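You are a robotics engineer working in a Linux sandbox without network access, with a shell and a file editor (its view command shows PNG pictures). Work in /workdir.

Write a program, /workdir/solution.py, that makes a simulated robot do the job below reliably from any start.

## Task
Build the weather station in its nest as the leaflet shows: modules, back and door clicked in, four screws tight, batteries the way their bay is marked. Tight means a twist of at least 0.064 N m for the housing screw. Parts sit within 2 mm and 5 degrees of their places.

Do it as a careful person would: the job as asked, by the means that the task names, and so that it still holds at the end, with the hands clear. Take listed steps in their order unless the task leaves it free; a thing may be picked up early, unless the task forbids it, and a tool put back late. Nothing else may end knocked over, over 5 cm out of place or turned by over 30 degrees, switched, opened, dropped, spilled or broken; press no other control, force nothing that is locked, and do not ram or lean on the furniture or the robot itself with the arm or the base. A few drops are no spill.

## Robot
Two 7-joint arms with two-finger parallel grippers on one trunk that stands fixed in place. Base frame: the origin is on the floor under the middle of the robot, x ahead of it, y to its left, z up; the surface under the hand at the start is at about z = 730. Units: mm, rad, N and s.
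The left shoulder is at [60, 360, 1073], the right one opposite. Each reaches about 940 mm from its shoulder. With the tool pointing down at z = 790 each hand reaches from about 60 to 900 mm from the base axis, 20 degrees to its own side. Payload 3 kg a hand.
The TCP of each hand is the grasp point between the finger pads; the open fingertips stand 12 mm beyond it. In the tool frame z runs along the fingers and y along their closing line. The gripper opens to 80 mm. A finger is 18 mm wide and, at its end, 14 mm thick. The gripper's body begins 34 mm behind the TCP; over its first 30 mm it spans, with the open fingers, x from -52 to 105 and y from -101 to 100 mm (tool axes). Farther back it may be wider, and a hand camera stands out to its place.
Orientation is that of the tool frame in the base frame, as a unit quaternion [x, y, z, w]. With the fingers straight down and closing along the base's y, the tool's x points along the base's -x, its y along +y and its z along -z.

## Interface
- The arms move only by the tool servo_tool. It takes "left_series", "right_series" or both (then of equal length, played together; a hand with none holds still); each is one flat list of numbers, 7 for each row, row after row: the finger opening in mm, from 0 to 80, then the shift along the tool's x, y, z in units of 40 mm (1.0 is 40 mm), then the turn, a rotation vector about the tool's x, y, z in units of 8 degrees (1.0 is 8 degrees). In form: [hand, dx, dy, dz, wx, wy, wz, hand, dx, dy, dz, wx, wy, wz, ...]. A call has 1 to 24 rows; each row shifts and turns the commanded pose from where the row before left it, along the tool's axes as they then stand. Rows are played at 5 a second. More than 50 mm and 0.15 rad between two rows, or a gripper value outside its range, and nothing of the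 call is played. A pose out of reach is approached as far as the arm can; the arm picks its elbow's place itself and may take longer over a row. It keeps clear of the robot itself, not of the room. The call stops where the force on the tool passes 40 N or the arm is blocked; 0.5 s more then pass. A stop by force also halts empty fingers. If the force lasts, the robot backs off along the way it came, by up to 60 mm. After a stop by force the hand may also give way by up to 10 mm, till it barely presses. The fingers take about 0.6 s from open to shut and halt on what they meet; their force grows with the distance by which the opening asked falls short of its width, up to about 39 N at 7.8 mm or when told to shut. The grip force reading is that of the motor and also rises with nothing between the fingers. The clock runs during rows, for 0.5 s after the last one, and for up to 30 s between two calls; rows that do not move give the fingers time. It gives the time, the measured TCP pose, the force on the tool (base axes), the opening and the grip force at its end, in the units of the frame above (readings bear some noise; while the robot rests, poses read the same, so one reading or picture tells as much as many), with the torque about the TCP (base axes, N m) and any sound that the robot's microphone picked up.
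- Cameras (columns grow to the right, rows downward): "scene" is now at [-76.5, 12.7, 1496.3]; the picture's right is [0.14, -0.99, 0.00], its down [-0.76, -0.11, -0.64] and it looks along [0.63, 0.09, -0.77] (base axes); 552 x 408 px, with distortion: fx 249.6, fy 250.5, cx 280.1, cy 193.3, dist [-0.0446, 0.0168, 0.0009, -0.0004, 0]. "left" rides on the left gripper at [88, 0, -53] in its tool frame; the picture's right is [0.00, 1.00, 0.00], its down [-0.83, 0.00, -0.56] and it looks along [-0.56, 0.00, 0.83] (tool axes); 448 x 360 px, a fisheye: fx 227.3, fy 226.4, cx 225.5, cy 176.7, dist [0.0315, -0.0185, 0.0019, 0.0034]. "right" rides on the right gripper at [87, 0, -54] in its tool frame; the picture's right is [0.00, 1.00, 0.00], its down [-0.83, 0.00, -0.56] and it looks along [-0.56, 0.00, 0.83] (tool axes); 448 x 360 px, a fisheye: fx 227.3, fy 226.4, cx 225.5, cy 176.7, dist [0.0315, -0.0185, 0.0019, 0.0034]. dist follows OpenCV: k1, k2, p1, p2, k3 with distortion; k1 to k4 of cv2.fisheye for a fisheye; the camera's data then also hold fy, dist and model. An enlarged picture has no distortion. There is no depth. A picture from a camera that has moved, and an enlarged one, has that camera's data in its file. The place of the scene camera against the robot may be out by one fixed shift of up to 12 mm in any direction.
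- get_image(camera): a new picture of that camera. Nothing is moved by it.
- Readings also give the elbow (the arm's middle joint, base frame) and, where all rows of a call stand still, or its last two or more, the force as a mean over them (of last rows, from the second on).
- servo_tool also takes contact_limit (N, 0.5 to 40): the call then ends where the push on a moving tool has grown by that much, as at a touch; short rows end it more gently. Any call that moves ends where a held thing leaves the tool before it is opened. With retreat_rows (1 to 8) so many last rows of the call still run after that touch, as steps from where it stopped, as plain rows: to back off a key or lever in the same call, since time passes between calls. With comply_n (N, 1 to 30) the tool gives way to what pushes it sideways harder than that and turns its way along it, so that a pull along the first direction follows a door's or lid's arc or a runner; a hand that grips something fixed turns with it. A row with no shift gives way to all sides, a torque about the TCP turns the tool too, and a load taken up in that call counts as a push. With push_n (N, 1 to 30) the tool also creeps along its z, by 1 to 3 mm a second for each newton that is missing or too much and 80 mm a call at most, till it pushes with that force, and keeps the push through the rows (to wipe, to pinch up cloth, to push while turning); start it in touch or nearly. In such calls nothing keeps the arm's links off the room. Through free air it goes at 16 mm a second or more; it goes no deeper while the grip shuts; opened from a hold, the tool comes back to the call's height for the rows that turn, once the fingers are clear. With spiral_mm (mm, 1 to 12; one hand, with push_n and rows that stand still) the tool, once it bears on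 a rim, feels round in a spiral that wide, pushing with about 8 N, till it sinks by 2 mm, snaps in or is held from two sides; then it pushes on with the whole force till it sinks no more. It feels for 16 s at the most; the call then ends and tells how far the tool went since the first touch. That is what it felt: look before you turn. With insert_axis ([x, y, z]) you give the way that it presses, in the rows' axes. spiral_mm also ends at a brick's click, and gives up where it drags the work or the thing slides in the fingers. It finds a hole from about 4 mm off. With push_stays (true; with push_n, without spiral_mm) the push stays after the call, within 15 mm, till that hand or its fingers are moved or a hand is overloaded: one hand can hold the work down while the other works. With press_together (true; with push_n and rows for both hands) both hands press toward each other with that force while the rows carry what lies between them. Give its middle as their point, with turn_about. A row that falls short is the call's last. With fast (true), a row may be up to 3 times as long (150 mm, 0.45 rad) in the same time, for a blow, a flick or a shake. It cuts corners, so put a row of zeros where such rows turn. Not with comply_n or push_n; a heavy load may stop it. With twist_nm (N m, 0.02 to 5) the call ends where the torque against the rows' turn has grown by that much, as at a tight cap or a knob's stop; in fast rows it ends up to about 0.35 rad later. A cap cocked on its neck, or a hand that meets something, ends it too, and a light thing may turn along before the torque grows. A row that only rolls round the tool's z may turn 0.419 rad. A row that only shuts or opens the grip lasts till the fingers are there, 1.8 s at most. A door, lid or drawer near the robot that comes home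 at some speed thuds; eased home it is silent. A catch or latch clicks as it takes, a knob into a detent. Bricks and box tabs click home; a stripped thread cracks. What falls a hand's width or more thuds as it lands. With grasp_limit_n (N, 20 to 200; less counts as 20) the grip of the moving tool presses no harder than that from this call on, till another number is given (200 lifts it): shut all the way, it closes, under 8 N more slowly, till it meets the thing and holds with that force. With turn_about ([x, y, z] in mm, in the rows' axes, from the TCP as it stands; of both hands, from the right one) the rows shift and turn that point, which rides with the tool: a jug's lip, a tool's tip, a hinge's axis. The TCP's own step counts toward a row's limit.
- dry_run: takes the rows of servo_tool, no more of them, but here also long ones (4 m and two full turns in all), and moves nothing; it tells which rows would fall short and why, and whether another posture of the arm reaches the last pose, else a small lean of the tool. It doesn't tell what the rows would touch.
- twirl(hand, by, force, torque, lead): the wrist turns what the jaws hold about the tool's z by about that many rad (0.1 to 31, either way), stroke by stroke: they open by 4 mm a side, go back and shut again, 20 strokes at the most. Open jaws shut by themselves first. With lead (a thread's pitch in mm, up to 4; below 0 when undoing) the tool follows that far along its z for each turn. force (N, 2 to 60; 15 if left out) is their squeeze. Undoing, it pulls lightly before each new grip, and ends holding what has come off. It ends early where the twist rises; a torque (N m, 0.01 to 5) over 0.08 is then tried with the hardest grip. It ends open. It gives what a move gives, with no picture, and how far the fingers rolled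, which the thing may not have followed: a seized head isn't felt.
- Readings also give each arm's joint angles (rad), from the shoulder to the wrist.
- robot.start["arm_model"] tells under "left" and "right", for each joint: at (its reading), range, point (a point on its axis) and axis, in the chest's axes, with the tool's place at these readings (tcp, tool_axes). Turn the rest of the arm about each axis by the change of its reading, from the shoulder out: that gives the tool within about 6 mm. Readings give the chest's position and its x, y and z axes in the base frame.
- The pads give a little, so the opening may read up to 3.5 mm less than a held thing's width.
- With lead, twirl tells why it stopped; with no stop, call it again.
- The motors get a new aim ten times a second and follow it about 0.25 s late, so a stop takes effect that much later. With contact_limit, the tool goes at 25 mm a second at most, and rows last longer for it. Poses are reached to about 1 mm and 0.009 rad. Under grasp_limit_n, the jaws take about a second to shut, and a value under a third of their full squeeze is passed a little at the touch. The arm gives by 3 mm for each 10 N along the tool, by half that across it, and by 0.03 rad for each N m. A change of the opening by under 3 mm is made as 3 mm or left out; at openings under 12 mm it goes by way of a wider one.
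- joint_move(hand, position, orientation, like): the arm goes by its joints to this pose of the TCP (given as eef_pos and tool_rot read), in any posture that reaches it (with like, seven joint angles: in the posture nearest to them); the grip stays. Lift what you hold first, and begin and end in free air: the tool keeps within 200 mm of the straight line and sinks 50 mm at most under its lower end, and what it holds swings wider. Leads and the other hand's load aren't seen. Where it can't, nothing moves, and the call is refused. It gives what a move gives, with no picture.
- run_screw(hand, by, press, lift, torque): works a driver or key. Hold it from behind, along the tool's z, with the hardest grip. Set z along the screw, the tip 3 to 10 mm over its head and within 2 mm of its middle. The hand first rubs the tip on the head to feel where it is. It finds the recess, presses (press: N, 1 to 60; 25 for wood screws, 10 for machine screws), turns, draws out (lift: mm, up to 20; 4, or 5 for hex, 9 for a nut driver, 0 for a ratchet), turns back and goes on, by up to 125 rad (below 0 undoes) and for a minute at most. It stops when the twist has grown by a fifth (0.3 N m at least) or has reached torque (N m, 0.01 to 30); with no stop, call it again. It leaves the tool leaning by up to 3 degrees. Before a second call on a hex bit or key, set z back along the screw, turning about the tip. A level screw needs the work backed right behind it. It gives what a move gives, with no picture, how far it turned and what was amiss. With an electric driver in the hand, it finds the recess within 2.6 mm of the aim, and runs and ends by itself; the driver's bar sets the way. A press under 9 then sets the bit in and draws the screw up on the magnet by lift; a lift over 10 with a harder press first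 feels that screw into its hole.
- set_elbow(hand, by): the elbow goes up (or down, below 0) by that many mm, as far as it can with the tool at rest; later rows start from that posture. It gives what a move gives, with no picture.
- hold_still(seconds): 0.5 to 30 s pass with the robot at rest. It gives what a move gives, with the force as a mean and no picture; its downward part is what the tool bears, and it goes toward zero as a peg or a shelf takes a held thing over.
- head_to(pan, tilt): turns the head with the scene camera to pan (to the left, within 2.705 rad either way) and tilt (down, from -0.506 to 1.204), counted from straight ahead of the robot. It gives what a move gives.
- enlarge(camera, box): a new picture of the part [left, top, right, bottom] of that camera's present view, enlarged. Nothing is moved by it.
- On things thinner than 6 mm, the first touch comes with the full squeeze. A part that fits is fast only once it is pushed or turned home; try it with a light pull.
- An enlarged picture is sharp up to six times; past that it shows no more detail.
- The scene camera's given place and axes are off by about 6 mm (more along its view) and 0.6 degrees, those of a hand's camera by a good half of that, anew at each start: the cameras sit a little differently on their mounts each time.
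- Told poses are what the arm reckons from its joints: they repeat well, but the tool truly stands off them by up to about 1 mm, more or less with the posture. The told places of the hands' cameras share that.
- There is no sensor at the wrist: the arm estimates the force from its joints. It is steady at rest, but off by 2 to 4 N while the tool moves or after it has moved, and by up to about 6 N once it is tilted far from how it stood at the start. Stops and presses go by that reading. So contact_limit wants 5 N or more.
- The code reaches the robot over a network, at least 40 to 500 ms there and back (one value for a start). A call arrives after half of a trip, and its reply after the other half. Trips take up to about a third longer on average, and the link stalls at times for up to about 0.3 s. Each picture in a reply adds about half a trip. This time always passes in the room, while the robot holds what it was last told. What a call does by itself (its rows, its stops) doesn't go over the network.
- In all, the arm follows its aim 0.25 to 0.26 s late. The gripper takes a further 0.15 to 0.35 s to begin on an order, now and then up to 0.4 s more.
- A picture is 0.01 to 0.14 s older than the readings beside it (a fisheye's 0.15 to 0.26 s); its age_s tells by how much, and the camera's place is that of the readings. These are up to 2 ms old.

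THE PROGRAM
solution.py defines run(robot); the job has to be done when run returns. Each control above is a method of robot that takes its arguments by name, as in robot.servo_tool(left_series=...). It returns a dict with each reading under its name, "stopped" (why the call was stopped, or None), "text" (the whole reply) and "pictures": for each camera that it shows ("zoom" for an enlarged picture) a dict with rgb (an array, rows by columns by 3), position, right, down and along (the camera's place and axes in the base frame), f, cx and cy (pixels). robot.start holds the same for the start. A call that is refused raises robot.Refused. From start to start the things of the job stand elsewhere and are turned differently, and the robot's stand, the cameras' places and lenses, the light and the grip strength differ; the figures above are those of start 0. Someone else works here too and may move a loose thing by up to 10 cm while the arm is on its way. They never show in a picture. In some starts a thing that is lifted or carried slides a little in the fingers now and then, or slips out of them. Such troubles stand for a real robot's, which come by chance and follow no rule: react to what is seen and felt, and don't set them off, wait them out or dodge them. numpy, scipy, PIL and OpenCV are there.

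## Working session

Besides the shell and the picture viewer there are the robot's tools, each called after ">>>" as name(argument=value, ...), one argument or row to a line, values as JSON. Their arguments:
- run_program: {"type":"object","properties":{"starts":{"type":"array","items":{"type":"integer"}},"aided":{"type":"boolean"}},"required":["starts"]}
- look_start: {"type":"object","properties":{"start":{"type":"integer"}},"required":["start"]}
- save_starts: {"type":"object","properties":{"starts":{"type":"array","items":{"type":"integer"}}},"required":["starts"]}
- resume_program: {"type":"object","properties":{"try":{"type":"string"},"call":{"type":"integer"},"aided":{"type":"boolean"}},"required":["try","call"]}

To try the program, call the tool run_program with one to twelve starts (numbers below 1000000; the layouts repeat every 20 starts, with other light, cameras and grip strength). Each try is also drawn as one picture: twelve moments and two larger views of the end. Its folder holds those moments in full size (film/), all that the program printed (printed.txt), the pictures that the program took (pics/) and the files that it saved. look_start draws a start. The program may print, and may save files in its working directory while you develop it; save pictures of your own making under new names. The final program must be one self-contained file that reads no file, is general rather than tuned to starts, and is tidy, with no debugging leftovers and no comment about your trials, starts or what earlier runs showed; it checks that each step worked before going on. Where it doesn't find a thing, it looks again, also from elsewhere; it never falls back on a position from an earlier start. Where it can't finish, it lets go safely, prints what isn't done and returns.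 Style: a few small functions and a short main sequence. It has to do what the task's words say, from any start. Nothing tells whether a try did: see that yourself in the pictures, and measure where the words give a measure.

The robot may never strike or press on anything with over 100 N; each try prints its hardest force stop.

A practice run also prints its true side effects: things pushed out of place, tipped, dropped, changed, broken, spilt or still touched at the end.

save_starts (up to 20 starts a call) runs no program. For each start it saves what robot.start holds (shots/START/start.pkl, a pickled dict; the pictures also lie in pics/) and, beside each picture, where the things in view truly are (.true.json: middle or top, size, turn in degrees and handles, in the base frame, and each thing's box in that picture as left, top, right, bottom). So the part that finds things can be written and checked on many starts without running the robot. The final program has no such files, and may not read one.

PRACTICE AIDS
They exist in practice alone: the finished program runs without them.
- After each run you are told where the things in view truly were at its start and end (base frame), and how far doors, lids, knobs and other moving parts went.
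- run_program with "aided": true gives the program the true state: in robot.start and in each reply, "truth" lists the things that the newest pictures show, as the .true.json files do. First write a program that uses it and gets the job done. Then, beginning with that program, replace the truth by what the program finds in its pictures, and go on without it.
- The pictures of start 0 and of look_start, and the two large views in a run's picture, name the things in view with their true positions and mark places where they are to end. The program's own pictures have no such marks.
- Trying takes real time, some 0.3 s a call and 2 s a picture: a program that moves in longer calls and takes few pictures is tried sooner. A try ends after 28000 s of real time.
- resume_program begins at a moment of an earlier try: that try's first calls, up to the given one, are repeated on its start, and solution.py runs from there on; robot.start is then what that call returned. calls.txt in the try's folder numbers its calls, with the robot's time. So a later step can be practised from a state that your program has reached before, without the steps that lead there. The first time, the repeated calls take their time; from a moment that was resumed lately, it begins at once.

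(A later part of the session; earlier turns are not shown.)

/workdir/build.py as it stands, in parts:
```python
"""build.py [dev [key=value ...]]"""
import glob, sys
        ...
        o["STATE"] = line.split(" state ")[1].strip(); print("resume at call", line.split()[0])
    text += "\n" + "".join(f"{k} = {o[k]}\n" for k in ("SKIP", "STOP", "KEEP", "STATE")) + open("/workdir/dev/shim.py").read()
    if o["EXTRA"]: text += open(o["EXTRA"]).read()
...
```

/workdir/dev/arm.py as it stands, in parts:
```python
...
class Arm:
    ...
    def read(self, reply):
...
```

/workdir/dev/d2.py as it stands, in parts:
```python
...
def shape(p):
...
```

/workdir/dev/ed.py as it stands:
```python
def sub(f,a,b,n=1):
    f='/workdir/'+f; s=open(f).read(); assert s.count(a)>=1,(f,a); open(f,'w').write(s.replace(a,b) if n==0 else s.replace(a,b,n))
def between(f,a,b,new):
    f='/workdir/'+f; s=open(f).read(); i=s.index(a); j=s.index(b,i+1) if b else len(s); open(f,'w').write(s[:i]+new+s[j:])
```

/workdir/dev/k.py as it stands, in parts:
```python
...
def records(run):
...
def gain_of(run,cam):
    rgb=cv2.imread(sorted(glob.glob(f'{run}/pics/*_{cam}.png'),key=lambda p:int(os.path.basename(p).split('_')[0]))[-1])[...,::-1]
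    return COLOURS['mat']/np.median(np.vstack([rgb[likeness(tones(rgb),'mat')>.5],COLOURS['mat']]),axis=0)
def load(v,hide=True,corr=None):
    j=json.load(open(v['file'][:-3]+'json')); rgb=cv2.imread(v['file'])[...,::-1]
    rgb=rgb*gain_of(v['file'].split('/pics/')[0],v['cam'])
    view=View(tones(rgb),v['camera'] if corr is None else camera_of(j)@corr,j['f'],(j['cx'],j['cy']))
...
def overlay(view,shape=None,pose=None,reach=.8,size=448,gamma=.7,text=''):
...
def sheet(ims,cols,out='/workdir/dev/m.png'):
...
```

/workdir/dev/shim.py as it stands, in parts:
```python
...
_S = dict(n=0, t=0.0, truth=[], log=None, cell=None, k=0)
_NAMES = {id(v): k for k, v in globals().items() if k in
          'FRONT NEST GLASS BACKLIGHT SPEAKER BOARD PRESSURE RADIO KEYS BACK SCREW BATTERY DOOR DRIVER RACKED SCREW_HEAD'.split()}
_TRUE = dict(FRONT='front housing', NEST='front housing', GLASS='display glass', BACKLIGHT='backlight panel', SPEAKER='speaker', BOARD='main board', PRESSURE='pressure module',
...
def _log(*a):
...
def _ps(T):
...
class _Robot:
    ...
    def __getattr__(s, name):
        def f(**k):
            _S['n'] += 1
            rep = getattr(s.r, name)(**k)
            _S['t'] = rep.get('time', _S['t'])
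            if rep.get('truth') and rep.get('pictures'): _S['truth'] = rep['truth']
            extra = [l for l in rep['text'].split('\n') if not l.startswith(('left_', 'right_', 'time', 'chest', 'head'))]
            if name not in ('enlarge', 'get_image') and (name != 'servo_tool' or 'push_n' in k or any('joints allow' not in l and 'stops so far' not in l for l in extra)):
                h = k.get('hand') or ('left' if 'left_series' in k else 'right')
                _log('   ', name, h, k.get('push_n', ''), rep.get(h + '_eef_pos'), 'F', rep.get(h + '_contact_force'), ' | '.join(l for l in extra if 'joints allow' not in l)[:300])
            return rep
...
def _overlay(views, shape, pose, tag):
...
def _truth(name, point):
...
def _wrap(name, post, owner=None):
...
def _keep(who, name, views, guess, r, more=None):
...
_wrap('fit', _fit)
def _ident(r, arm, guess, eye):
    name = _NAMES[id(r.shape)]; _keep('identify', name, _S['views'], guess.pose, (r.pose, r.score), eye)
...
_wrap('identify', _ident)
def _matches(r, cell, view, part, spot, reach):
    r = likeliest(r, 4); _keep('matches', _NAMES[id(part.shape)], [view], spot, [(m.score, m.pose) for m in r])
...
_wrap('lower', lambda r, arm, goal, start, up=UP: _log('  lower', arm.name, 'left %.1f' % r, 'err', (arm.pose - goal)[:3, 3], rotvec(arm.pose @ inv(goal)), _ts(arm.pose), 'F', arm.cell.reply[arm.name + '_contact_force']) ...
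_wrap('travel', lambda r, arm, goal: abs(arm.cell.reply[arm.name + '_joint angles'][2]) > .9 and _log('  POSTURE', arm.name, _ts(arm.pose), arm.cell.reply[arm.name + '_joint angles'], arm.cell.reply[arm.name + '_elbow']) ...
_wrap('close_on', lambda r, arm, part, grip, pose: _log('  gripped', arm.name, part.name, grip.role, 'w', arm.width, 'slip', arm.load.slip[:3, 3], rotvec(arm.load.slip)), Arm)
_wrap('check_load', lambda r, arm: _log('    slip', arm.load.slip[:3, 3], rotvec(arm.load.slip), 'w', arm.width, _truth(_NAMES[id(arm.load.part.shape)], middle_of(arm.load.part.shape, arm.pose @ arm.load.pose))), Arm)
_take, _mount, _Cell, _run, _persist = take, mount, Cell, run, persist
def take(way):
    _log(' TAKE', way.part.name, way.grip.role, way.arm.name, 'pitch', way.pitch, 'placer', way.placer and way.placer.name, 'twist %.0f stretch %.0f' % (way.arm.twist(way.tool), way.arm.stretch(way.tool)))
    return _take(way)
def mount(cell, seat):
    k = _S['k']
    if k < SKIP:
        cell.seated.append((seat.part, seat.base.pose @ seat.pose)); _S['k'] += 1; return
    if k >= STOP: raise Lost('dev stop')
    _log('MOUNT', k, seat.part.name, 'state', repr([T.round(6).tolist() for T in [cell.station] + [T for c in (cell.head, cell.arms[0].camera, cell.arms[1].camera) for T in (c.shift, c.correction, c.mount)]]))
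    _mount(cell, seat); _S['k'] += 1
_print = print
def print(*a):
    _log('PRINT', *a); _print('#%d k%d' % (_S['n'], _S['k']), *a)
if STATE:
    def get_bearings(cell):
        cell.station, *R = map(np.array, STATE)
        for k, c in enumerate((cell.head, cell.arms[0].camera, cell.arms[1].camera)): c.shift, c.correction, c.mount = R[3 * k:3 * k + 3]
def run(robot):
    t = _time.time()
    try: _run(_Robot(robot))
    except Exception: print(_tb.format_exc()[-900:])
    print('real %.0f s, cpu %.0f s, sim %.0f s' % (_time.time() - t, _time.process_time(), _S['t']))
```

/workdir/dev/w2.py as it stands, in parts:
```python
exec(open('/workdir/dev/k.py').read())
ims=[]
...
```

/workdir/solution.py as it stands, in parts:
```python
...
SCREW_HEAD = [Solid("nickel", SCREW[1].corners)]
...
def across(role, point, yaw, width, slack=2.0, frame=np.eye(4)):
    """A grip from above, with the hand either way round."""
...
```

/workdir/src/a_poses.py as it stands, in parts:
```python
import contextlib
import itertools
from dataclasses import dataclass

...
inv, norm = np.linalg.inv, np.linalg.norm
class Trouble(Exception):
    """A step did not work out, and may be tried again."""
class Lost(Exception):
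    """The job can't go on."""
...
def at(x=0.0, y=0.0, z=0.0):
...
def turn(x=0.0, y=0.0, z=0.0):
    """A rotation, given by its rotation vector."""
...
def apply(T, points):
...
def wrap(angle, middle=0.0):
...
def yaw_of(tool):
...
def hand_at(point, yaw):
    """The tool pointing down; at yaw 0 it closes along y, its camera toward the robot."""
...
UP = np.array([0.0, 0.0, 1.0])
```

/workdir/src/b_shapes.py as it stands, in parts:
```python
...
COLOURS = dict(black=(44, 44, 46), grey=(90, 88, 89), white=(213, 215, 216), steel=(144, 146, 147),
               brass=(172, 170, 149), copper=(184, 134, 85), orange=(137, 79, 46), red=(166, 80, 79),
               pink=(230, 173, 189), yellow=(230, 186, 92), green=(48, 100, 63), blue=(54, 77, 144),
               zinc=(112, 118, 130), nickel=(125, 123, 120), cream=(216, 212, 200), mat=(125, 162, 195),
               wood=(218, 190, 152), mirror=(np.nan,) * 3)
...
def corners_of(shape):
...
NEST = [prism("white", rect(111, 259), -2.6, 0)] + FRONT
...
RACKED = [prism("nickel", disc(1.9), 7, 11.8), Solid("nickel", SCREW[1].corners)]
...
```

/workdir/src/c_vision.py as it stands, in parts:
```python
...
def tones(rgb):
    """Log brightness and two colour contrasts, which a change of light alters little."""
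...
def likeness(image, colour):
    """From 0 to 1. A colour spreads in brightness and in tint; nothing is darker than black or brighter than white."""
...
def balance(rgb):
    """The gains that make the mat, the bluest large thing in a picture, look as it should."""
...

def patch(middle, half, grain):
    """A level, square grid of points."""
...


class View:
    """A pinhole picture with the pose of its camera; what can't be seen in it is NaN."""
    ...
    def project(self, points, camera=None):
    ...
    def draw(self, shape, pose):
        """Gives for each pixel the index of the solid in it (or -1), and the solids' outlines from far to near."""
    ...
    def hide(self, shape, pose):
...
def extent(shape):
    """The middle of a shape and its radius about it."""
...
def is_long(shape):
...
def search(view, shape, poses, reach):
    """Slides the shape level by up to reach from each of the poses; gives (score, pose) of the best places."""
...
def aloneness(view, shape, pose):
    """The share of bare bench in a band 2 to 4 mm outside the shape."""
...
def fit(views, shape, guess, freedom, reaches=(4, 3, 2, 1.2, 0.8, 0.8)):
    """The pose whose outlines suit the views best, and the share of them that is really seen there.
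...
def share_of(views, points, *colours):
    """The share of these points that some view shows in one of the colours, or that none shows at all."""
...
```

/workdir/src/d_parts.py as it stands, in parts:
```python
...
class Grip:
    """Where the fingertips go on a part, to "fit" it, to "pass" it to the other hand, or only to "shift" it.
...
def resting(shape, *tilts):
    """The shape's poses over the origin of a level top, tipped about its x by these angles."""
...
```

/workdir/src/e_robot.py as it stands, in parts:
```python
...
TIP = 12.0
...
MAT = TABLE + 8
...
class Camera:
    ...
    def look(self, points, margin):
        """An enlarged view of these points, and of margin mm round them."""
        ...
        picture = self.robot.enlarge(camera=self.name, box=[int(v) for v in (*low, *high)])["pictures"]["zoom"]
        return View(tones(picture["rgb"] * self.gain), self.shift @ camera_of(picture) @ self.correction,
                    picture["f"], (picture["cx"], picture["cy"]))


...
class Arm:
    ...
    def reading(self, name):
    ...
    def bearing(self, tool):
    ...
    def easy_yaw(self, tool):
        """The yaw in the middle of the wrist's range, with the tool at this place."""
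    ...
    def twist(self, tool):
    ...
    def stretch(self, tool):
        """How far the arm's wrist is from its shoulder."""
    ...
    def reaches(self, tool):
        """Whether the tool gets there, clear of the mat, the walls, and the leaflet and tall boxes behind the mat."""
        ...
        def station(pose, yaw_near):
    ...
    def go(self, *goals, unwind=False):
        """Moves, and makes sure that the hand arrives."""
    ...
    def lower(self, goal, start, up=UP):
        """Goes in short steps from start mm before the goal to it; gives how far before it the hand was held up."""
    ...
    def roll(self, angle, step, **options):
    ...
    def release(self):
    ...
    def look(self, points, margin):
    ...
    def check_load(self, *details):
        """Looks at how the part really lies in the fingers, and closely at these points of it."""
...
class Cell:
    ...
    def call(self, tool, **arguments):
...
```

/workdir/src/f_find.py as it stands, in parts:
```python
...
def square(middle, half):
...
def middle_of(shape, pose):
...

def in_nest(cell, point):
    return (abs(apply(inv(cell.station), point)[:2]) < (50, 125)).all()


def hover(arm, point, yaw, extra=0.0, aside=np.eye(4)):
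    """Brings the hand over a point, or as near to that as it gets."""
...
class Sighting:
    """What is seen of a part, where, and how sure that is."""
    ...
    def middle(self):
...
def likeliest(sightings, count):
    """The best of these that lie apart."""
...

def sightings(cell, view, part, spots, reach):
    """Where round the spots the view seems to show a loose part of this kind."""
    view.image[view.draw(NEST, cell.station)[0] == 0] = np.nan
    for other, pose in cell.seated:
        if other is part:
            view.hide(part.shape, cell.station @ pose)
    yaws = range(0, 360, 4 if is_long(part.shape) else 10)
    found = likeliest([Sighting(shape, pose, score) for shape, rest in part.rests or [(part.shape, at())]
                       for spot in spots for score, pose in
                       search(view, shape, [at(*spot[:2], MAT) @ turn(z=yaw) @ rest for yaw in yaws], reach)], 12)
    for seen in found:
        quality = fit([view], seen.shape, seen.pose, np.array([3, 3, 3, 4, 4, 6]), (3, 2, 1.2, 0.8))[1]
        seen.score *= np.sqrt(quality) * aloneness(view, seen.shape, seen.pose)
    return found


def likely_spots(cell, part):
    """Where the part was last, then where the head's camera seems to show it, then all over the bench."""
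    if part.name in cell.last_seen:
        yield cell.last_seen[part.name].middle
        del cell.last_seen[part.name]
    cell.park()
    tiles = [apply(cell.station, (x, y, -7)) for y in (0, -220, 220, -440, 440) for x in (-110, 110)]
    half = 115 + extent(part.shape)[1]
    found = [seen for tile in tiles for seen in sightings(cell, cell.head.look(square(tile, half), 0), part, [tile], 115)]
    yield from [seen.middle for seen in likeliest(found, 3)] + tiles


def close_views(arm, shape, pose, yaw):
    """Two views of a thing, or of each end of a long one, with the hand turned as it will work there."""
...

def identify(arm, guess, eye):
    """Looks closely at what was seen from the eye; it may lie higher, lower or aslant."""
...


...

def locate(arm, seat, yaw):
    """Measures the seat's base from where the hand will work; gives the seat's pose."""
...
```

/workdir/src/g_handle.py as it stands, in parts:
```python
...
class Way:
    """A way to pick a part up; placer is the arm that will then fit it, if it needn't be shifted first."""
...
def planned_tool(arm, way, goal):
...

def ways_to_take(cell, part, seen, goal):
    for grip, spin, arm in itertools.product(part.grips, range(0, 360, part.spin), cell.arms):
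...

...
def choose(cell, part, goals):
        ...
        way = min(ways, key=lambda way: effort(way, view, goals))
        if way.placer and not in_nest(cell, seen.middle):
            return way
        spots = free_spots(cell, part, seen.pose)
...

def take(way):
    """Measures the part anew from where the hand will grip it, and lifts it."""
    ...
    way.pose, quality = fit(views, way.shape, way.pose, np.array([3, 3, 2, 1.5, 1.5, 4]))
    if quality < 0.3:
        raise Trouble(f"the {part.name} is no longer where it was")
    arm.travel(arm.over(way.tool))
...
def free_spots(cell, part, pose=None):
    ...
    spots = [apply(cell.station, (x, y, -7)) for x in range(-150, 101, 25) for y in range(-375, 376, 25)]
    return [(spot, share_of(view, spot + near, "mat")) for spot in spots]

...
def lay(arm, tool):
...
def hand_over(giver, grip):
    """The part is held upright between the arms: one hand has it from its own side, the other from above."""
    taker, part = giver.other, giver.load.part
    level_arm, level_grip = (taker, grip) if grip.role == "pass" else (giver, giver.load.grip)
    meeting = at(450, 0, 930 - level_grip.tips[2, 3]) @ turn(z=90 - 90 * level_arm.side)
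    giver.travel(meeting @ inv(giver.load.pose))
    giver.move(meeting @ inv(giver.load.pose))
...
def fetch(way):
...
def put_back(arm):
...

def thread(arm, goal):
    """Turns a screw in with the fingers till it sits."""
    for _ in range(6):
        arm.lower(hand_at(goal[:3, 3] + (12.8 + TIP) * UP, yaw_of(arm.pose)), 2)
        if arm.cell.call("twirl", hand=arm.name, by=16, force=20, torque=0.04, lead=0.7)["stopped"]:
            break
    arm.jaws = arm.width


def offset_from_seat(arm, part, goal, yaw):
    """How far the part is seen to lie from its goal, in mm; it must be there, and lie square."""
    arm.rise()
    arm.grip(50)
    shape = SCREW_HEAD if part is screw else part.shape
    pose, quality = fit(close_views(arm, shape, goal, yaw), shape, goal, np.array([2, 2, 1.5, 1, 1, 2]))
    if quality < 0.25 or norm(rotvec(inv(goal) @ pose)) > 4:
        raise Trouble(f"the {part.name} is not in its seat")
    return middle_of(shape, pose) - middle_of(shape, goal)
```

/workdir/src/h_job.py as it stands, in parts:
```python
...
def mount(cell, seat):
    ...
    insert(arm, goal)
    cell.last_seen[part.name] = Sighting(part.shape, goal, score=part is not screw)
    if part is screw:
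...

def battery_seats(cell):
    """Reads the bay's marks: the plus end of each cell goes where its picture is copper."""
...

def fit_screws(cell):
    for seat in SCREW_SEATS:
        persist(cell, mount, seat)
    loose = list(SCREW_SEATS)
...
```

View /workdir/dev/m.png

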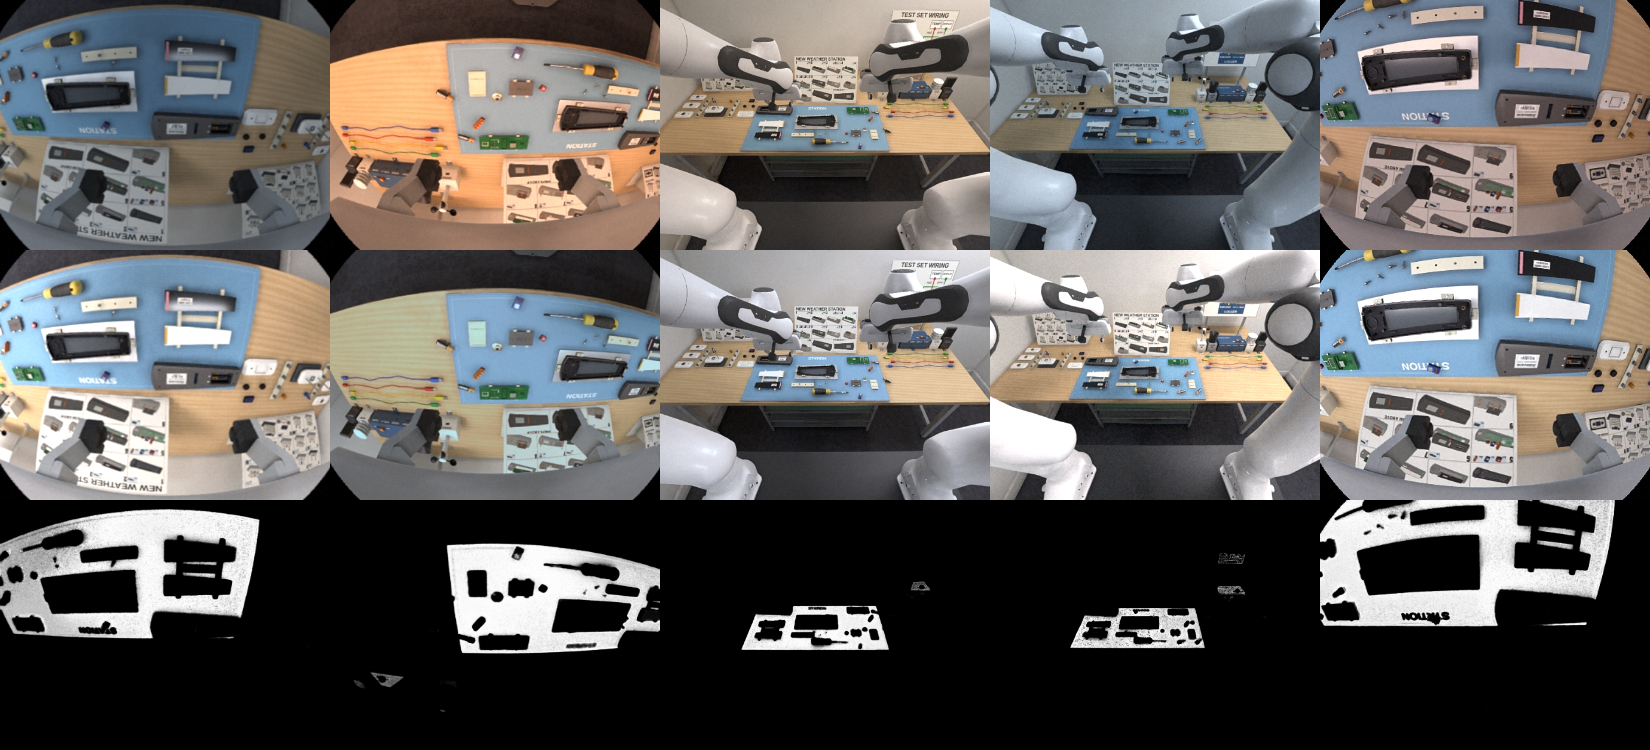

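```bash
cd /workdir && cat > /tmp/e2.py <<'EOF'
import sys; sys.path.insert(0,'/workdir/dev')
from ed import *
f='src/c_vision.py'
sub(f,'''def patch(middle''','''def balanced(rgb, gain):
    """A colour channel that was driven to its limit is taken to be as bright as any."""
    return np.where(rgb > 245, (rgb * gain).max(-1, keepdims=True), rgb * gain)


def patch(middle''')
sub('src/e_robot.py','''        return View(tones(picture["rgb"] * self.gain), self.shift''','''        return View(tones(balanced(picture["rgb"], self.gain)), self.shift''')
sub('dev/k.py','''    return COLOURS['mat']/np.median(np.vstack([rgb[likeness(tones(rgb),'mat')>.5],COLOURS['mat']]),axis=0)''','    return balance(rgb)')
sub('dev/k.py',"rgb=rgb*gain_of(v['file'].split('/pics/')[0],v['cam'])","rgb=balanced(rgb,gain_of(v['file'].split('/pics/')[0],v['cam']))")

f='src/f_find.py'
between(f,'def sightings(','def likely_spots','''def sightings(cell, view, part, spots, reach):
    """Where round the spots the view seems to show a loose part of this kind.

    One that has been in hand may have fallen: it may lie any way up, and on the station."""
    view, fallen = copy.deepcopy(view), part.name in cell.first_taken
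    for other, pose in cell.seated:
        if other is part:
            view.hide(part.shape, cell.station @ pose)
    for name, other in cell.last_seen.items():
        if name != part.name:
            view.hide(other.shape, other.pose)
    rests, places = part.rests or resting(part.shape, 0), [(*spot[:2], MAT) for spot in spots]
    if fallen:
        rests = rests + resting(part.shape, *part.tumbles)
        places += [(x, y, z + dz) for x, y, z in places if in_nest(cell, (x, y, z), reach) for dz in (14, 28, 42)]
    else:
        view.image[view.draw(NEST, cell.station)[0] == 0] = np.nan
    yaws = range(0, 360, 4 if is_long(part.shape) else 10)
    found = likeliest([Sighting(shape, pose, score) for shape, rest in rests for place in places for score, pose in
                       search(view, shape, [at(*place) @ turn(z=yaw) @ rest for yaw in yaws], reach)], 12)
    for seen in found:
        quality = fit([view], seen.shape, seen.pose, np.array([3, 3, 3, 4, 4, 6]), (3, 2, 1.2, 0.8))[1]
        alone = 0.8 if fallen and in_nest(cell, seen.middle, 10) else aloneness(view, seen.shape, seen.pose)
        seen.score *= np.sqrt(quality) * alone
    return found


''')
sub(f,'''def in_nest(cell, point):
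    return (abs(apply(inv(cell.station), point)[:2]) < (50, 125)).all()''','''def in_nest(cell, point, margin=0):
    return (abs(apply(inv(cell.station), point)[:2]) < (50 + margin, 125 + margin)).all()''')
between(f,'def identify(','def locate','''def identify(views, guess, eye):
    """Checks in close views what was seen from the eye; it may lie higher or lower, and aslant unless it is tiny."""
    sight = (guess.middle - eye) / (guess.middle - eye)[2]
    tilts = [(0, 0)] + [(14, 0), (-14, 0), (0, 14), (0, -14)] * int(extent(guess.shape)[1] > 10)
    best = Sighting(guess.shape, guess.pose)
    for tilt, dz in itertools.product(tilts, (0, -8, 8, -4, 4)):
        trial = at(*guess.middle + dz * sight) @ turn(*tilt) @ at(*-guess.middle) @ guess.pose
        pose, quality = fit(views, guess.shape, trial, np.array([5, 5, 3, 3, 3, 8]))
        if quality > best.score + 0.08:
            best = Sighting(guess.shape, pose, quality)
        if best.score > 0.65:
            break
    return best


def find(cell, part):
    """A loose part, and views of what lies round it."""
    for spot in likely_spots(cell, part):
        arm = min(cell.arms, key=lambda arm: norm(spot - arm.shoulder))
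        hover(arm, spot, arm.bearing(at(*spot)), 90)
        wide = arm.look(square(spot, 115 + extent(part.shape)[1]), 0)
        known = [cell.last_seen[part.name]] if part.name in cell.last_seen else []
        for guess in likeliest(known + sightings(cell, wide, part, patch(spot, 80, 80).reshape(-1, 3), 42), 3):
            if guess.score > 0.11:
                views = close_views(arm, guess.shape, guess.pose, arm.bearing(at(*guess.middle)))
                seen = identify(views, guess, wide.camera[:3, 3])
                if seen.score + min(guess.score, 0.3) / 2 > 0.5:
                    cell.last_seen[part.name] = Sighting(seen.shape, seen.pose)
                    for view in [wide, *views]:
                        view.hide(seen.shape, seen.pose)
                    return seen, [wide, *views]
    raise Lost(f"no {part.name} is to be found")


''')
sub('src/a_poses.py','import contextlib\n','import contextlib\nimport copy\n')

f='src/g_handle.py'
between(f,'def ways_to_take','def take(way)','''def shifting_grips(seen):
    """Grips from above all round a part, whichever way it lies."""
    corners = apply(seen.pose, corners_of(seen.shape))
    heading = np.degrees(np.arctan2(seen.pose[1, 0], seen.pose[0, 0]))
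    for yaw in range(0, 360, 10):
        frame = hand_at((*seen.middle[:2], corners[:, 2].min() + 1), heading + yaw)
        seen_from_hand = apply(inv(frame), corners)
        length, width, height = np.ptp(seen_from_hand, axis=0)
        for along in np.linspace(-1, 1, 5) * (0.3 * length + 2) if width < 70 else []:
            tips = frame @ at(along, seen_from_hand[:, 1].min() + width / 2)
            yield Grip("shift", inv(seen.pose) @ tips, 0, width + 9, max(height - 4, 1.5))


def ways_to_take(cell, part, seen, goal):
    grips = [(grip, spin) for grip in part.grips for spin in range(0, 360, part.spin)]
    for (grip, spin), arm in itertools.product(grips + [(grip, 0) for grip in shifting_grips(seen)], cell.arms):
        pose = seen.pose @ turn(z=spin)
        upright = -(pose @ grip.tips)[2, 2]
        ways = (Way(part, seen.shape, pose, grip, arm, pitch) for pitch in (0, 10, -10, 20, -20, 30, -30))
        if way := upright > 0.9 and next((way for way in ways if arm.reaches(way.tool)), None):
            placer, least = {"fit": (arm, 0.99), "pass": (arm.other, 0.96)}.get(grip.role, (None, 2))
            if upright > least and not way.pitch and placer.reaches(planned_tool(placer, way, goal)):
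                way.placer = placer
            yield way


def effort(way, views, goals):
    """Lower for ways that lead straight to the goals, with room for the fingers and an easy wrist."""
    tool, placer = way.tool, way.placer
    under = [(x, side * (way.grip.opening / 2 + y), TIP) for x in (-10, -5, 0, 5, 10) for side in (-1, 1)
             for y in range(-1, 16, 2)]
    beside_mat = apply(way.pose, corners_of(way.shape))[:, 2].min() < MAT - 4
    crowding = 1 - share_of(views, apply(tool, under), *["wood"] if beside_mat else ["wood", "mat"])
    failures = sum(norm((tool - other)[:3, 3]) < 6 and abs(tool[:3, 1] @ other[:3, 1]) > 0.95
                   for other in way.arm.cell.blocked)
    cost = 6 * np.sqrt(crowding) + 3 * failures + abs(way.pitch) / 20 + (way.arm.twist(tool) / 180) ** 4
    if not placer:
        off_middle = norm((apply(tool, (0, 0, TIP)) - middle_of(way.shape, way.pose))[:2])
        return cost + 2 + way.arm.stretch(tool) / 1000 + way.grip.opening / 100 + off_middle / 25
    ends = [planned_tool(placer, way, goal) for goal in goals]
    return (cost + (placer.twist(ends[0]) / 180) ** 4 + max(map(placer.stretch, [tool, *ends])) / 1000
            + 0.5 * np.mean([not placer.reaches(end) for end in ends]))


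def choose(cell, part, goals):
    """Finds a part and a way to bring it to the first goal; if it lies badly, it is laid down elsewhere first."""
    for _ in range(4):
        seen, views = find(cell, part)
        ways = list(ways_to_take(cell, part, seen, goals[0]))
        if not ways:
            raise Lost(f"the {part.name} lies where no hand can take it")
        way = min(ways, key=lambda way: effort(way, views, goals))
        if way.placer:
            return way
        spots = free_spots(cell, part, seen.pose)
        take(way)
        lay_aside(way.arm, spots)
    raise Trouble(f"the {part.name} can't be brought to lie well")


''')
sub(f,'share_of(view, spot + near, "mat")','share_of([view], spot + near, "mat")')
sub(f,'''    """The part is held upright between the arms: one hand has it from its own side, the other from above."""''','''    """The hand with the grip for passing is held level; the other one meets it from above, or from across."""''')
sub(f,'''    meeting = at(450, 0, 930 - level_grip.tips[2, 3]) @ turn(z=90 - 90 * level_arm.side)
''','''    level = turn(x=-90 * level_arm.side) @ hand_at((0, 0, 0), -90 * level_arm.side)
    meeting = at(giver.cell.station[0, 3] - 100, 0, 930) @ level @ inv(level_grip.tips)
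''')
between(f,'def thread(','def offset_from_seat','''def thread(arm, goal):
    """Turns a screw most of the way in with the fingers, three quarters of a turn at a time."""
    start = hand_at(goal[:3, 3] + (14.5 + TIP) * UP, arm.easy_yaw(goal) + 135)
    to_go = 7 * 270
    for _ in range(12):
        if to_go > 45:
            arm.go(start, unwind=True)
            arm.grip(0)
            if not 4.5 < arm.width < 9:
                raise Trouble("the screw does not stand in its hole")
            arm.roll(min(to_go, 270), 15, twist_nm=0.05)
            turned = wrap(yaw_of(start) - yaw_of(arm.pose), 135)
            arm.release()
            arm.roll(-turned, 23)
            to_go -= turned


''')
sub(f,'''    shape = SCREW_HEAD if part is screw else part.shape
    pose, quality = fit(close_views(arm, shape, goal, yaw), shape, goal, np.array([2, 2, 1.5, 1, 1, 2]))''','''    pose, quality = fit(close_views(arm, part.shape, goal, yaw), part.shape, goal, np.array([2, 2, 1.5, 1, 1, 2]))''')
sub(f,'return middle_of(shape, pose) - middle_of(shape, goal)','return middle_of(part.shape, pose) - middle_of(part.shape, goal)')

f='src/h_job.py'
between(f,'def mount(','def battery_seats','''def mount(cell, seat):
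    part, goal = seat.part, cell.station @ seat.base.pose @ seat.pose
    way = choose(cell, part, [goal])
    arm, yaw = way.placer, yaw_of(planned_tool(way.placer, way, goal))
    goal = locate(arm, seat, yaw)
    fetch(way)
    clicks = cell.clicks
    insert(arm, goal)
    cell.last_seen[part.name] = Sighting(part.shape, goal, score=1)
    if part is screw:
        thread(arm, goal)
    else:
        if seat.press is not None and cell.clicks == clicks:
            click_home(arm, goal @ inv(seat.pose) @ seat.press)
        offset = offset_from_seat(arm, part, goal, yaw)
        if norm(offset[:2]) > 2.5 or offset[2] > 1.8 or (seat.press is not None and cell.clicks == clicks):
            raise Trouble(f"the {part.name} is not home")
    cell.seated.append((part, seat.base.pose @ seat.pose))
    del cell.last_seen[part.name], cell.first_taken[part.name]


def drive(arm, seat):
    """Sets the bit on a screw and turns it; tells whether it has come tight.

    The dark bit is first measured beside the station, where the bench is bright."""
    beside = arm.cell.station @ at(-85, seat.pose[1, 3])
    yaw = arm.easy_yaw(beside) + 30
    hover(arm, beside[:3, 3], yaw)
    arm.check_load([(0, 0, 5)])
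    if norm(arm.load.pose[:2, 3]) > 12:
        raise Trouble("the screwdriver has slid in the fingers")
    over_head = apply(locate(arm, seat, yaw), (0, 0, 16 + 7))
    arm.lower(hand_at(over_head, yaw) @ at(*-arm.load.pose[:3, 3]), 3)
    stopped = arm.cell.call("run_screw", hand=arm.name, by=15, press=10, lift=4, torque=0.08)["stopped"]
    return "twist has grown" in str(stopped)


def tighten(cell, loose):
    """Tightens the loose screws that one hand reaches, and lays the driver back where it lay."""
    goals = [cell.station @ seat.base.pose @ seat.pose @ at(z=20) for seat in loose]
    way = choose(cell, driver, goals)
    fetch(way)
    for seat, goal in list(zip(loose, goals)):
        if way.placer.reaches(planned_tool(way.placer, way, goal)) and any(drive(way.placer, seat) for _ in range(5)):
            loose[:] = [other for other in loose if other is not seat]
    put_back(way.placer)


''')
sub(f,'''def fit_screws(cell):
''','''def fit_screws(cell):
    persist(cell, find, driver)
''')
sub('dev/shim.py',' RACKED SCREW_HEAD\'.split',' RACKED\'.split')
between('dev/shim.py','def _ident(','def _matches','''def _ident(r, views, guess, eye):
    name = _NAMES[id(r.shape)]; _keep('identify', name, views, guess.pose, (r.pose, r.score), eye)
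    _log('  identify', views[0].info['cam'], name, 's%.2f q%.2f' % (guess.score, r.score), _ps(r.pose), _truth(name, r.middle)); _overlay(views, r.shape, r.pose, 'identify_' + name)
_wrap('identify', _ident)
''')
sub('dev/shim.py',"lambda r, arm: _log('    slip'","lambda r, arm, *d: _log('    slip'")
sub('dev/shim.py',"""            _S['n'] += 1
""","""            _S['n'] += 1
            if _S['t'] > CAP: raise SystemError('dev cap')
""")
sub('dev/shim.py',"'push_n' in k or","'push_n' in k or 'twist_nm' in k or")
sub('dev/shim.py',"rep.get(h + '_contact_force'), ","rep.get(h + '_contact_force'), 'T', rep.get(h + '_wrist_torque'), ")
sub('dev/shim.py',"_wrap('travel', lambda r, arm, goal: abs(arm.cell.reply[arm.name + '_joint angles'][2]) > .9","_wrap('travel', lambda r, arm, goal: abs(arm.cell.reply[arm.name + '_joint angles'][2]) > 1.5")
sub('dev/shim.py',"_take, _mount,","_wrap('roll', lambda r, arm, a, s, **k: k and _log('      roll', round(a), 'yaw %.0f' % yaw_of(arm.pose), 'w', arm.width, arm.reading('joint angles')), Arm)\n_take, _mount,")
sub('dev/shim.py',"'twist %.0f stretch %.0f' % (way.arm.twist(way.tool), way.arm.stretch(way.tool)))","'twist %.0f stretch %.0f open %.0f' % (way.arm.twist(way.tool), way.arm.stretch(way.tool), way.grip.opening))")
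sub('build.py','KEEP=0,','KEEP=0, CAP=3600,')
sub('build.py','"KEEP", "STATE"','"KEEP", "STATE", "CAP"')
EOF
python3 /tmp/e2.py && python3 build.py dev && grep -n "RACKED\|cell.last_seen\|first_taken" src/*.py | cut -c1-170
```

```text
1517 lines
src/b_shapes.py:83:RACKED = [prism("nickel", disc(1.9), 7, 11.8), Solid("nickel", SCREW[1].corners)]
src/d_parts.py:72:             4, 3.5, spin=30, rests=[(RACKED, at(z=4))] + resting(SCREW, 80), tumbles=(180,))
src/e_robot.py:265:        self.seated, self.blocked, self.last_seen, self.first_taken = [], [], {}, {}
src/f_find.py:82:    view, fallen = copy.deepcopy(view), part.name in cell.first_taken
src/f_find.py:86:    for name, other in cell.last_seen.items():
src/f_find.py:107:    if part.name in cell.last_seen:
src/f_find.py:108:        yield cell.last_seen[part.name].middle
src/f_find.py:109:        del cell.last_seen[part.name]
src/f_find.py:150:        known = [cell.last_seen[part.name]] if part.name in cell.last_seen else []
src/f_find.py:156:                    cell.last_seen[part.name] = Sighting(seen.shape, seen.pose)
src/g_handle.py:109:    arm.cell.first_taken.setdefault(part.name, way)
src/g_handle.py:149:    arm.cell.last_seen[arm.load.part.name] = Sighting(arm.load.part.shape, arm.pose @ arm.load.pose)
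src/g_handle.py:185:    way = arm.cell.first_taken[arm.load.part.name]
src/g_handle.py:195:    if is_long(arm.load.part.shape) and arm.cell.first_taken[arm.load.part.name].placer:
src/h_job.py:33:    cell.last_seen[part.name] = Sighting(part.shape, goal, score=1)
src/h_job.py:43:    del cell.last_seen[part.name], cell.first_taken[part.name]
```

```bash
cd /workdir && cat > /tmp/e3.py <<'EOF'
import sys; sys.path.insert(0,'/workdir/dev')
from ed import *
f='src/g_handle.py'
sub(f,'        if way.placer:\n            return way','        if way.placer and not in_nest(cell, seen.middle):\n            return way')
sub(f,'''    beside_mat = apply(way.pose, corners_of(way.shape))[:, 2].min() < MAT - 4
    crowding = 1 - share_of(views, apply(tool, under), *["wood"] if beside_mat else ["wood", "mat"])
''','''    bottom = apply(way.pose, corners_of(way.shape))[:, 2].min()
    low = [colour for colour, top in (("wood", 0), ("mat", MAT), ("cream", MAT + 10)) if top < bottom + 4]
    crowding = 1 - share_of(views, apply(tool, under), *low)
''')
sub(f,'''    if quality < 0.3:
        raise Trouble(f"the {part.name} is no longer''','''    if quality < 0.27:
        raise Trouble(f"the {part.name} is no longer''')
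sub('src/h_job.py','Sighting(part.shape, goal, score=1)','Sighting(part.shape, goal, score=part is not screw)')
EOF
python3 /tmp/e3.py && cat > dev/t1.py <<'EOF'
# offline: choice of way for the crowded screws
exec(open('/workdir/dev/k.py').read())
import time
class FakeArm(Arm):
    def __init__(s,cell,name,side): s.cell,s.name,s.side=cell,name,side; s.shoulder=np.array([60,360*side,1073]); s.jaws=30; s.load=None
class C: pass
ims=[]
for run,part,ns in (('052_start207',screw,None),('052_start209',screw,None),('052_start205',pressure,None),('052_start217',glass,None),('052_start203',screw,None),('052_start210',screw,None)):
    R=records(run); last=None; done=[]
    for r in R:
        if r['who']=='locate' and r['name']=='FRONT': station=r['result'][0]
        if r['who']=='matches': last=r
        if r['who']=='identify' and r['name'] in {'screw':('SCREW','RACKED'),'pressure module':('PRESSURE',),'display glass':('GLASS',)}[part.name] and r['result'][1]>.4:
            seen=Sighting(globals()[r['name']],r['result'][0])
            if any(norm(seen.middle-d)<5 for d in done) or r['k']==0 and not done and done.append(seen.middle) is None: continue
            done.append(seen.middle)
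            cell=C(); cell.station=station; cell.blocked=[]; cell.arms=[FakeArm(cell,'left',1),FakeArm(cell,'right',-1)]
            views=[load(v) for v in last['views']+r['views']]; show=load(r['views'][0])
            for v in views: v.hide(seen.shape,seen.pose)
            t=time.time(); goal=station@at(0,0,23); ways=list(ways_to_take(cell,part,seen,goal)); e=[effort(w,views,[goal]) for w in ways]; w=ways[int(np.argmin(e))]
            d=min([x for x,ww in zip(e,ways) if ww.placer] or [99])
            im=overlay(show,size=300,text='%s %d %s %.1f d%.1f'%(run[-3:],r['n'],w.grip.role,min(e),d)); k=300/show.image.shape[0]
            for s in(-1,1): cv2.polylines(im,[np.int32(show.project(apply(w.tool,[(x,s*(w.grip.opening/2+y),TIP) for x,y in((-9,0),(9,0),(9,14),(-9,14))]))*k)],True,(0,0,255))
            ims.append(im); print(run,r['n'],len(ways),'%.1fs'%(time.time()-t))
sheet(ims,6)
EOF
python3 dev/t1.py
```

```text
052_start207 733 362 0.3s
052_start207 842 362 0.4s
052_start207 918 362 0.2s
052_start209 637 362 0.4s
052_start209 663 362 0.7s
052_start209 791 408 0.5s
052_start209 875 362 0.7s
052_start209 950 362 0.4s
052_start205 524 188 0.3s
052_start217 141 64 0.1s
052_start203 645 362 0.2s
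052_start203 729 362 0.2s
052_start203 817 408 0.3s
052_start203 901 408 0.3s
052_start203 992 362 0.3s
052_start210 716 362 0.2s
052_start210 803 362 0.3s
052_start210 884 408 0.3s
052_start210 921 362 0.5s
052_start210 1042 362 0.2s
052_start210 1133 408 0.3s
```

View /workdir/dev/m.png

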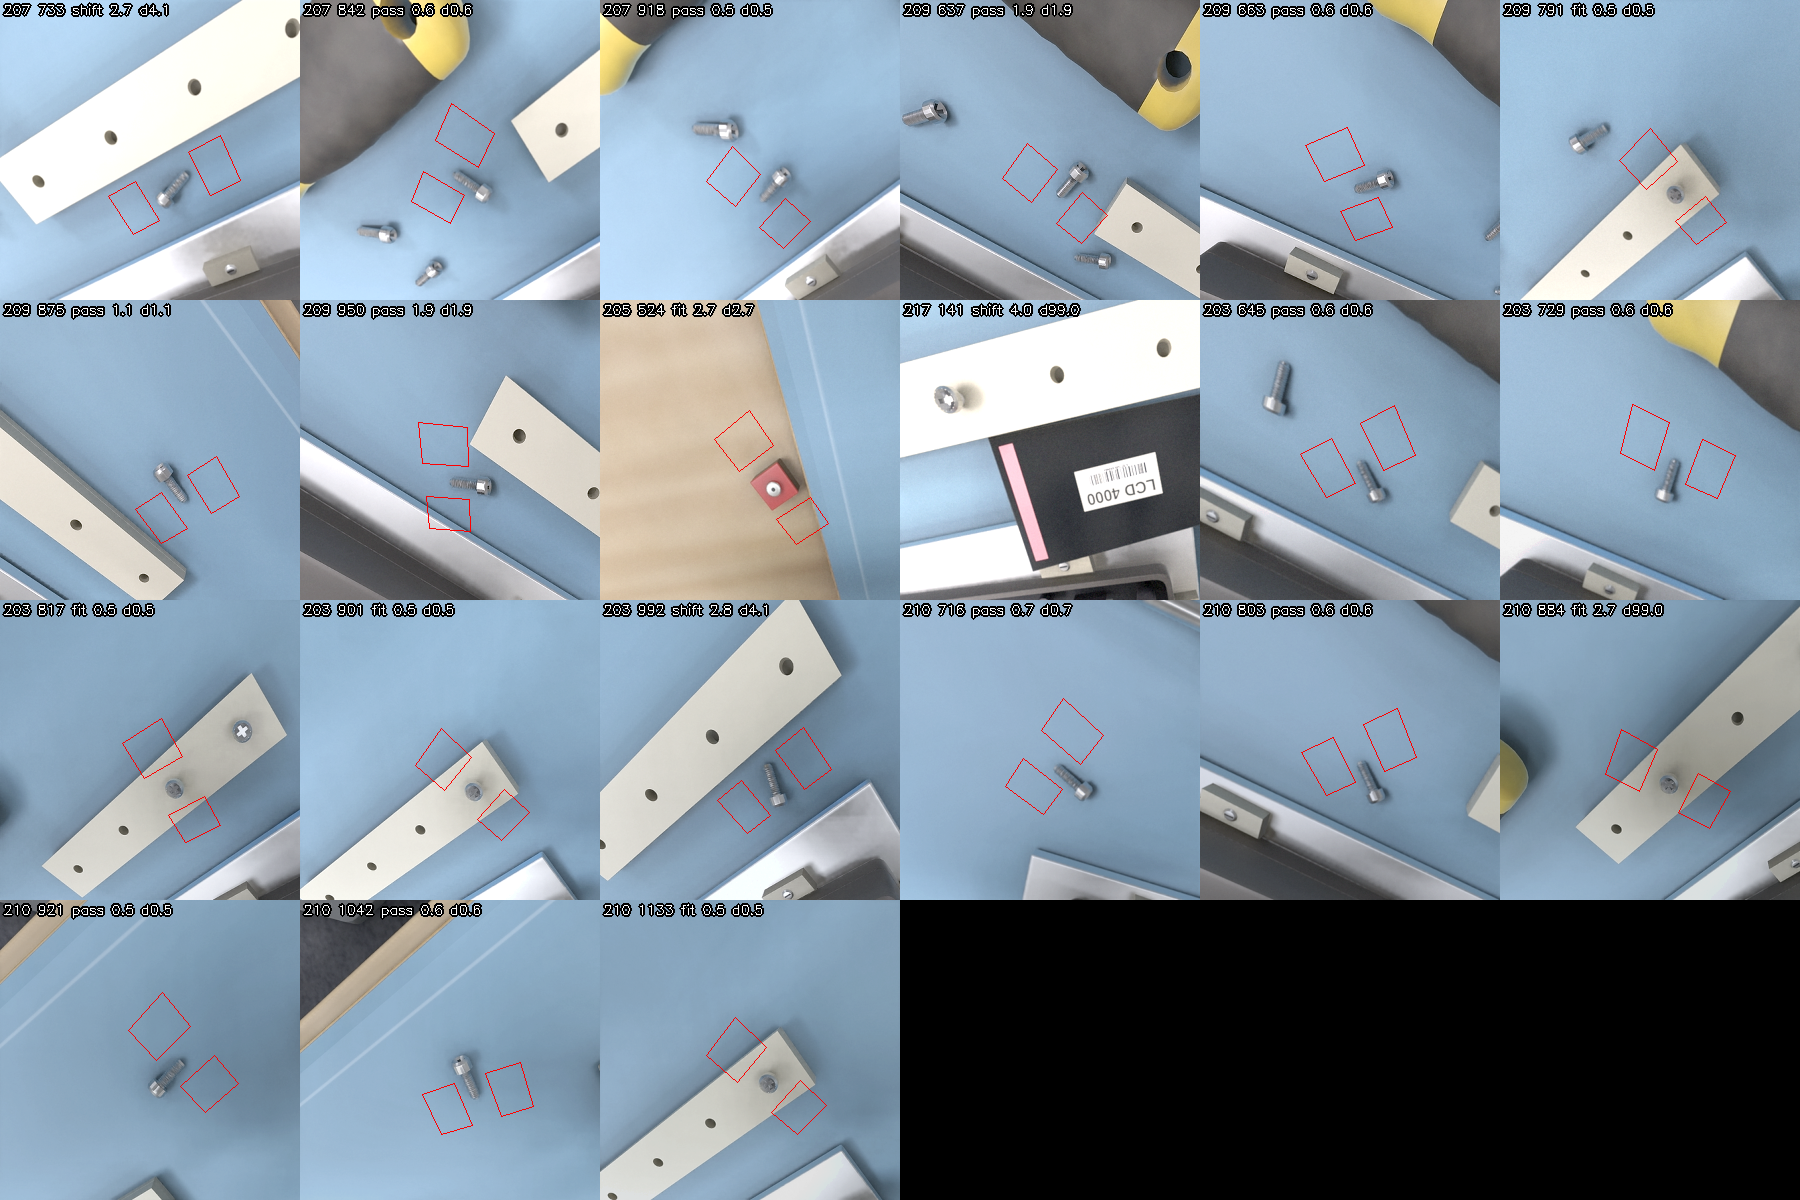

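```bash
cd /workdir && cat > /tmp/e4.py <<'EOF'
import sys; sys.path.insert(0,'/workdir/dev')
from ed import *
sub('src/f_find.py','''def in_nest(cell, point, margin=0):
    return (abs(apply(inv(cell.station), point)[:2]) < (50 + margin, 125 + margin)).all()''','''def in_nest(cell, points, margin=0):
    return (abs(apply(inv(cell.station), points)[..., :2]) < (50 + margin, 125 + margin)).all(-1)''')
f='src/g_handle.py'
sub(f,'''    tool, placer = way.tool, way.placer
    under = [(x, side * (way.grip.opening / 2 + y), TIP) for x in (-10, -5, 0, 5, 10) for side in (-1, 1)
             for y in range(-1, 16, 2)]
''','''    tool, placer, cell = way.tool, way.placer, way.arm.cell
    under = apply(tool, [(x, side * (way.grip.opening / 2 + y), TIP) for x in range(-10, 11, 5)
                         for y in range(-1, 16, 2) for side in (-1, 1)])
''')
sub(f,'''    crowding = 1 - share_of(views, apply(tool, under), *low)
    failures = sum(norm((tool - other)[:3, 3]) < 6 and abs(tool[:3, 1] @ other[:3, 1]) > 0.95
                   for other in way.arm.cell.blocked)
''','''    crowding = 1 - share_of(views, under, *low) + in_nest(cell, under, 6).mean() * (bottom < MAT + 4)
    failures = sum(norm((tool - other)[:3, 3]) < 6 and abs(tool[:3, 1] @ other[:3, 1]) > 0.95 for other in cell.blocked)
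''')
EOF
python3 /tmp/e4.py && python3 build.py dev SKIP=7 CAP=2100
```

```text
1517 lines
```

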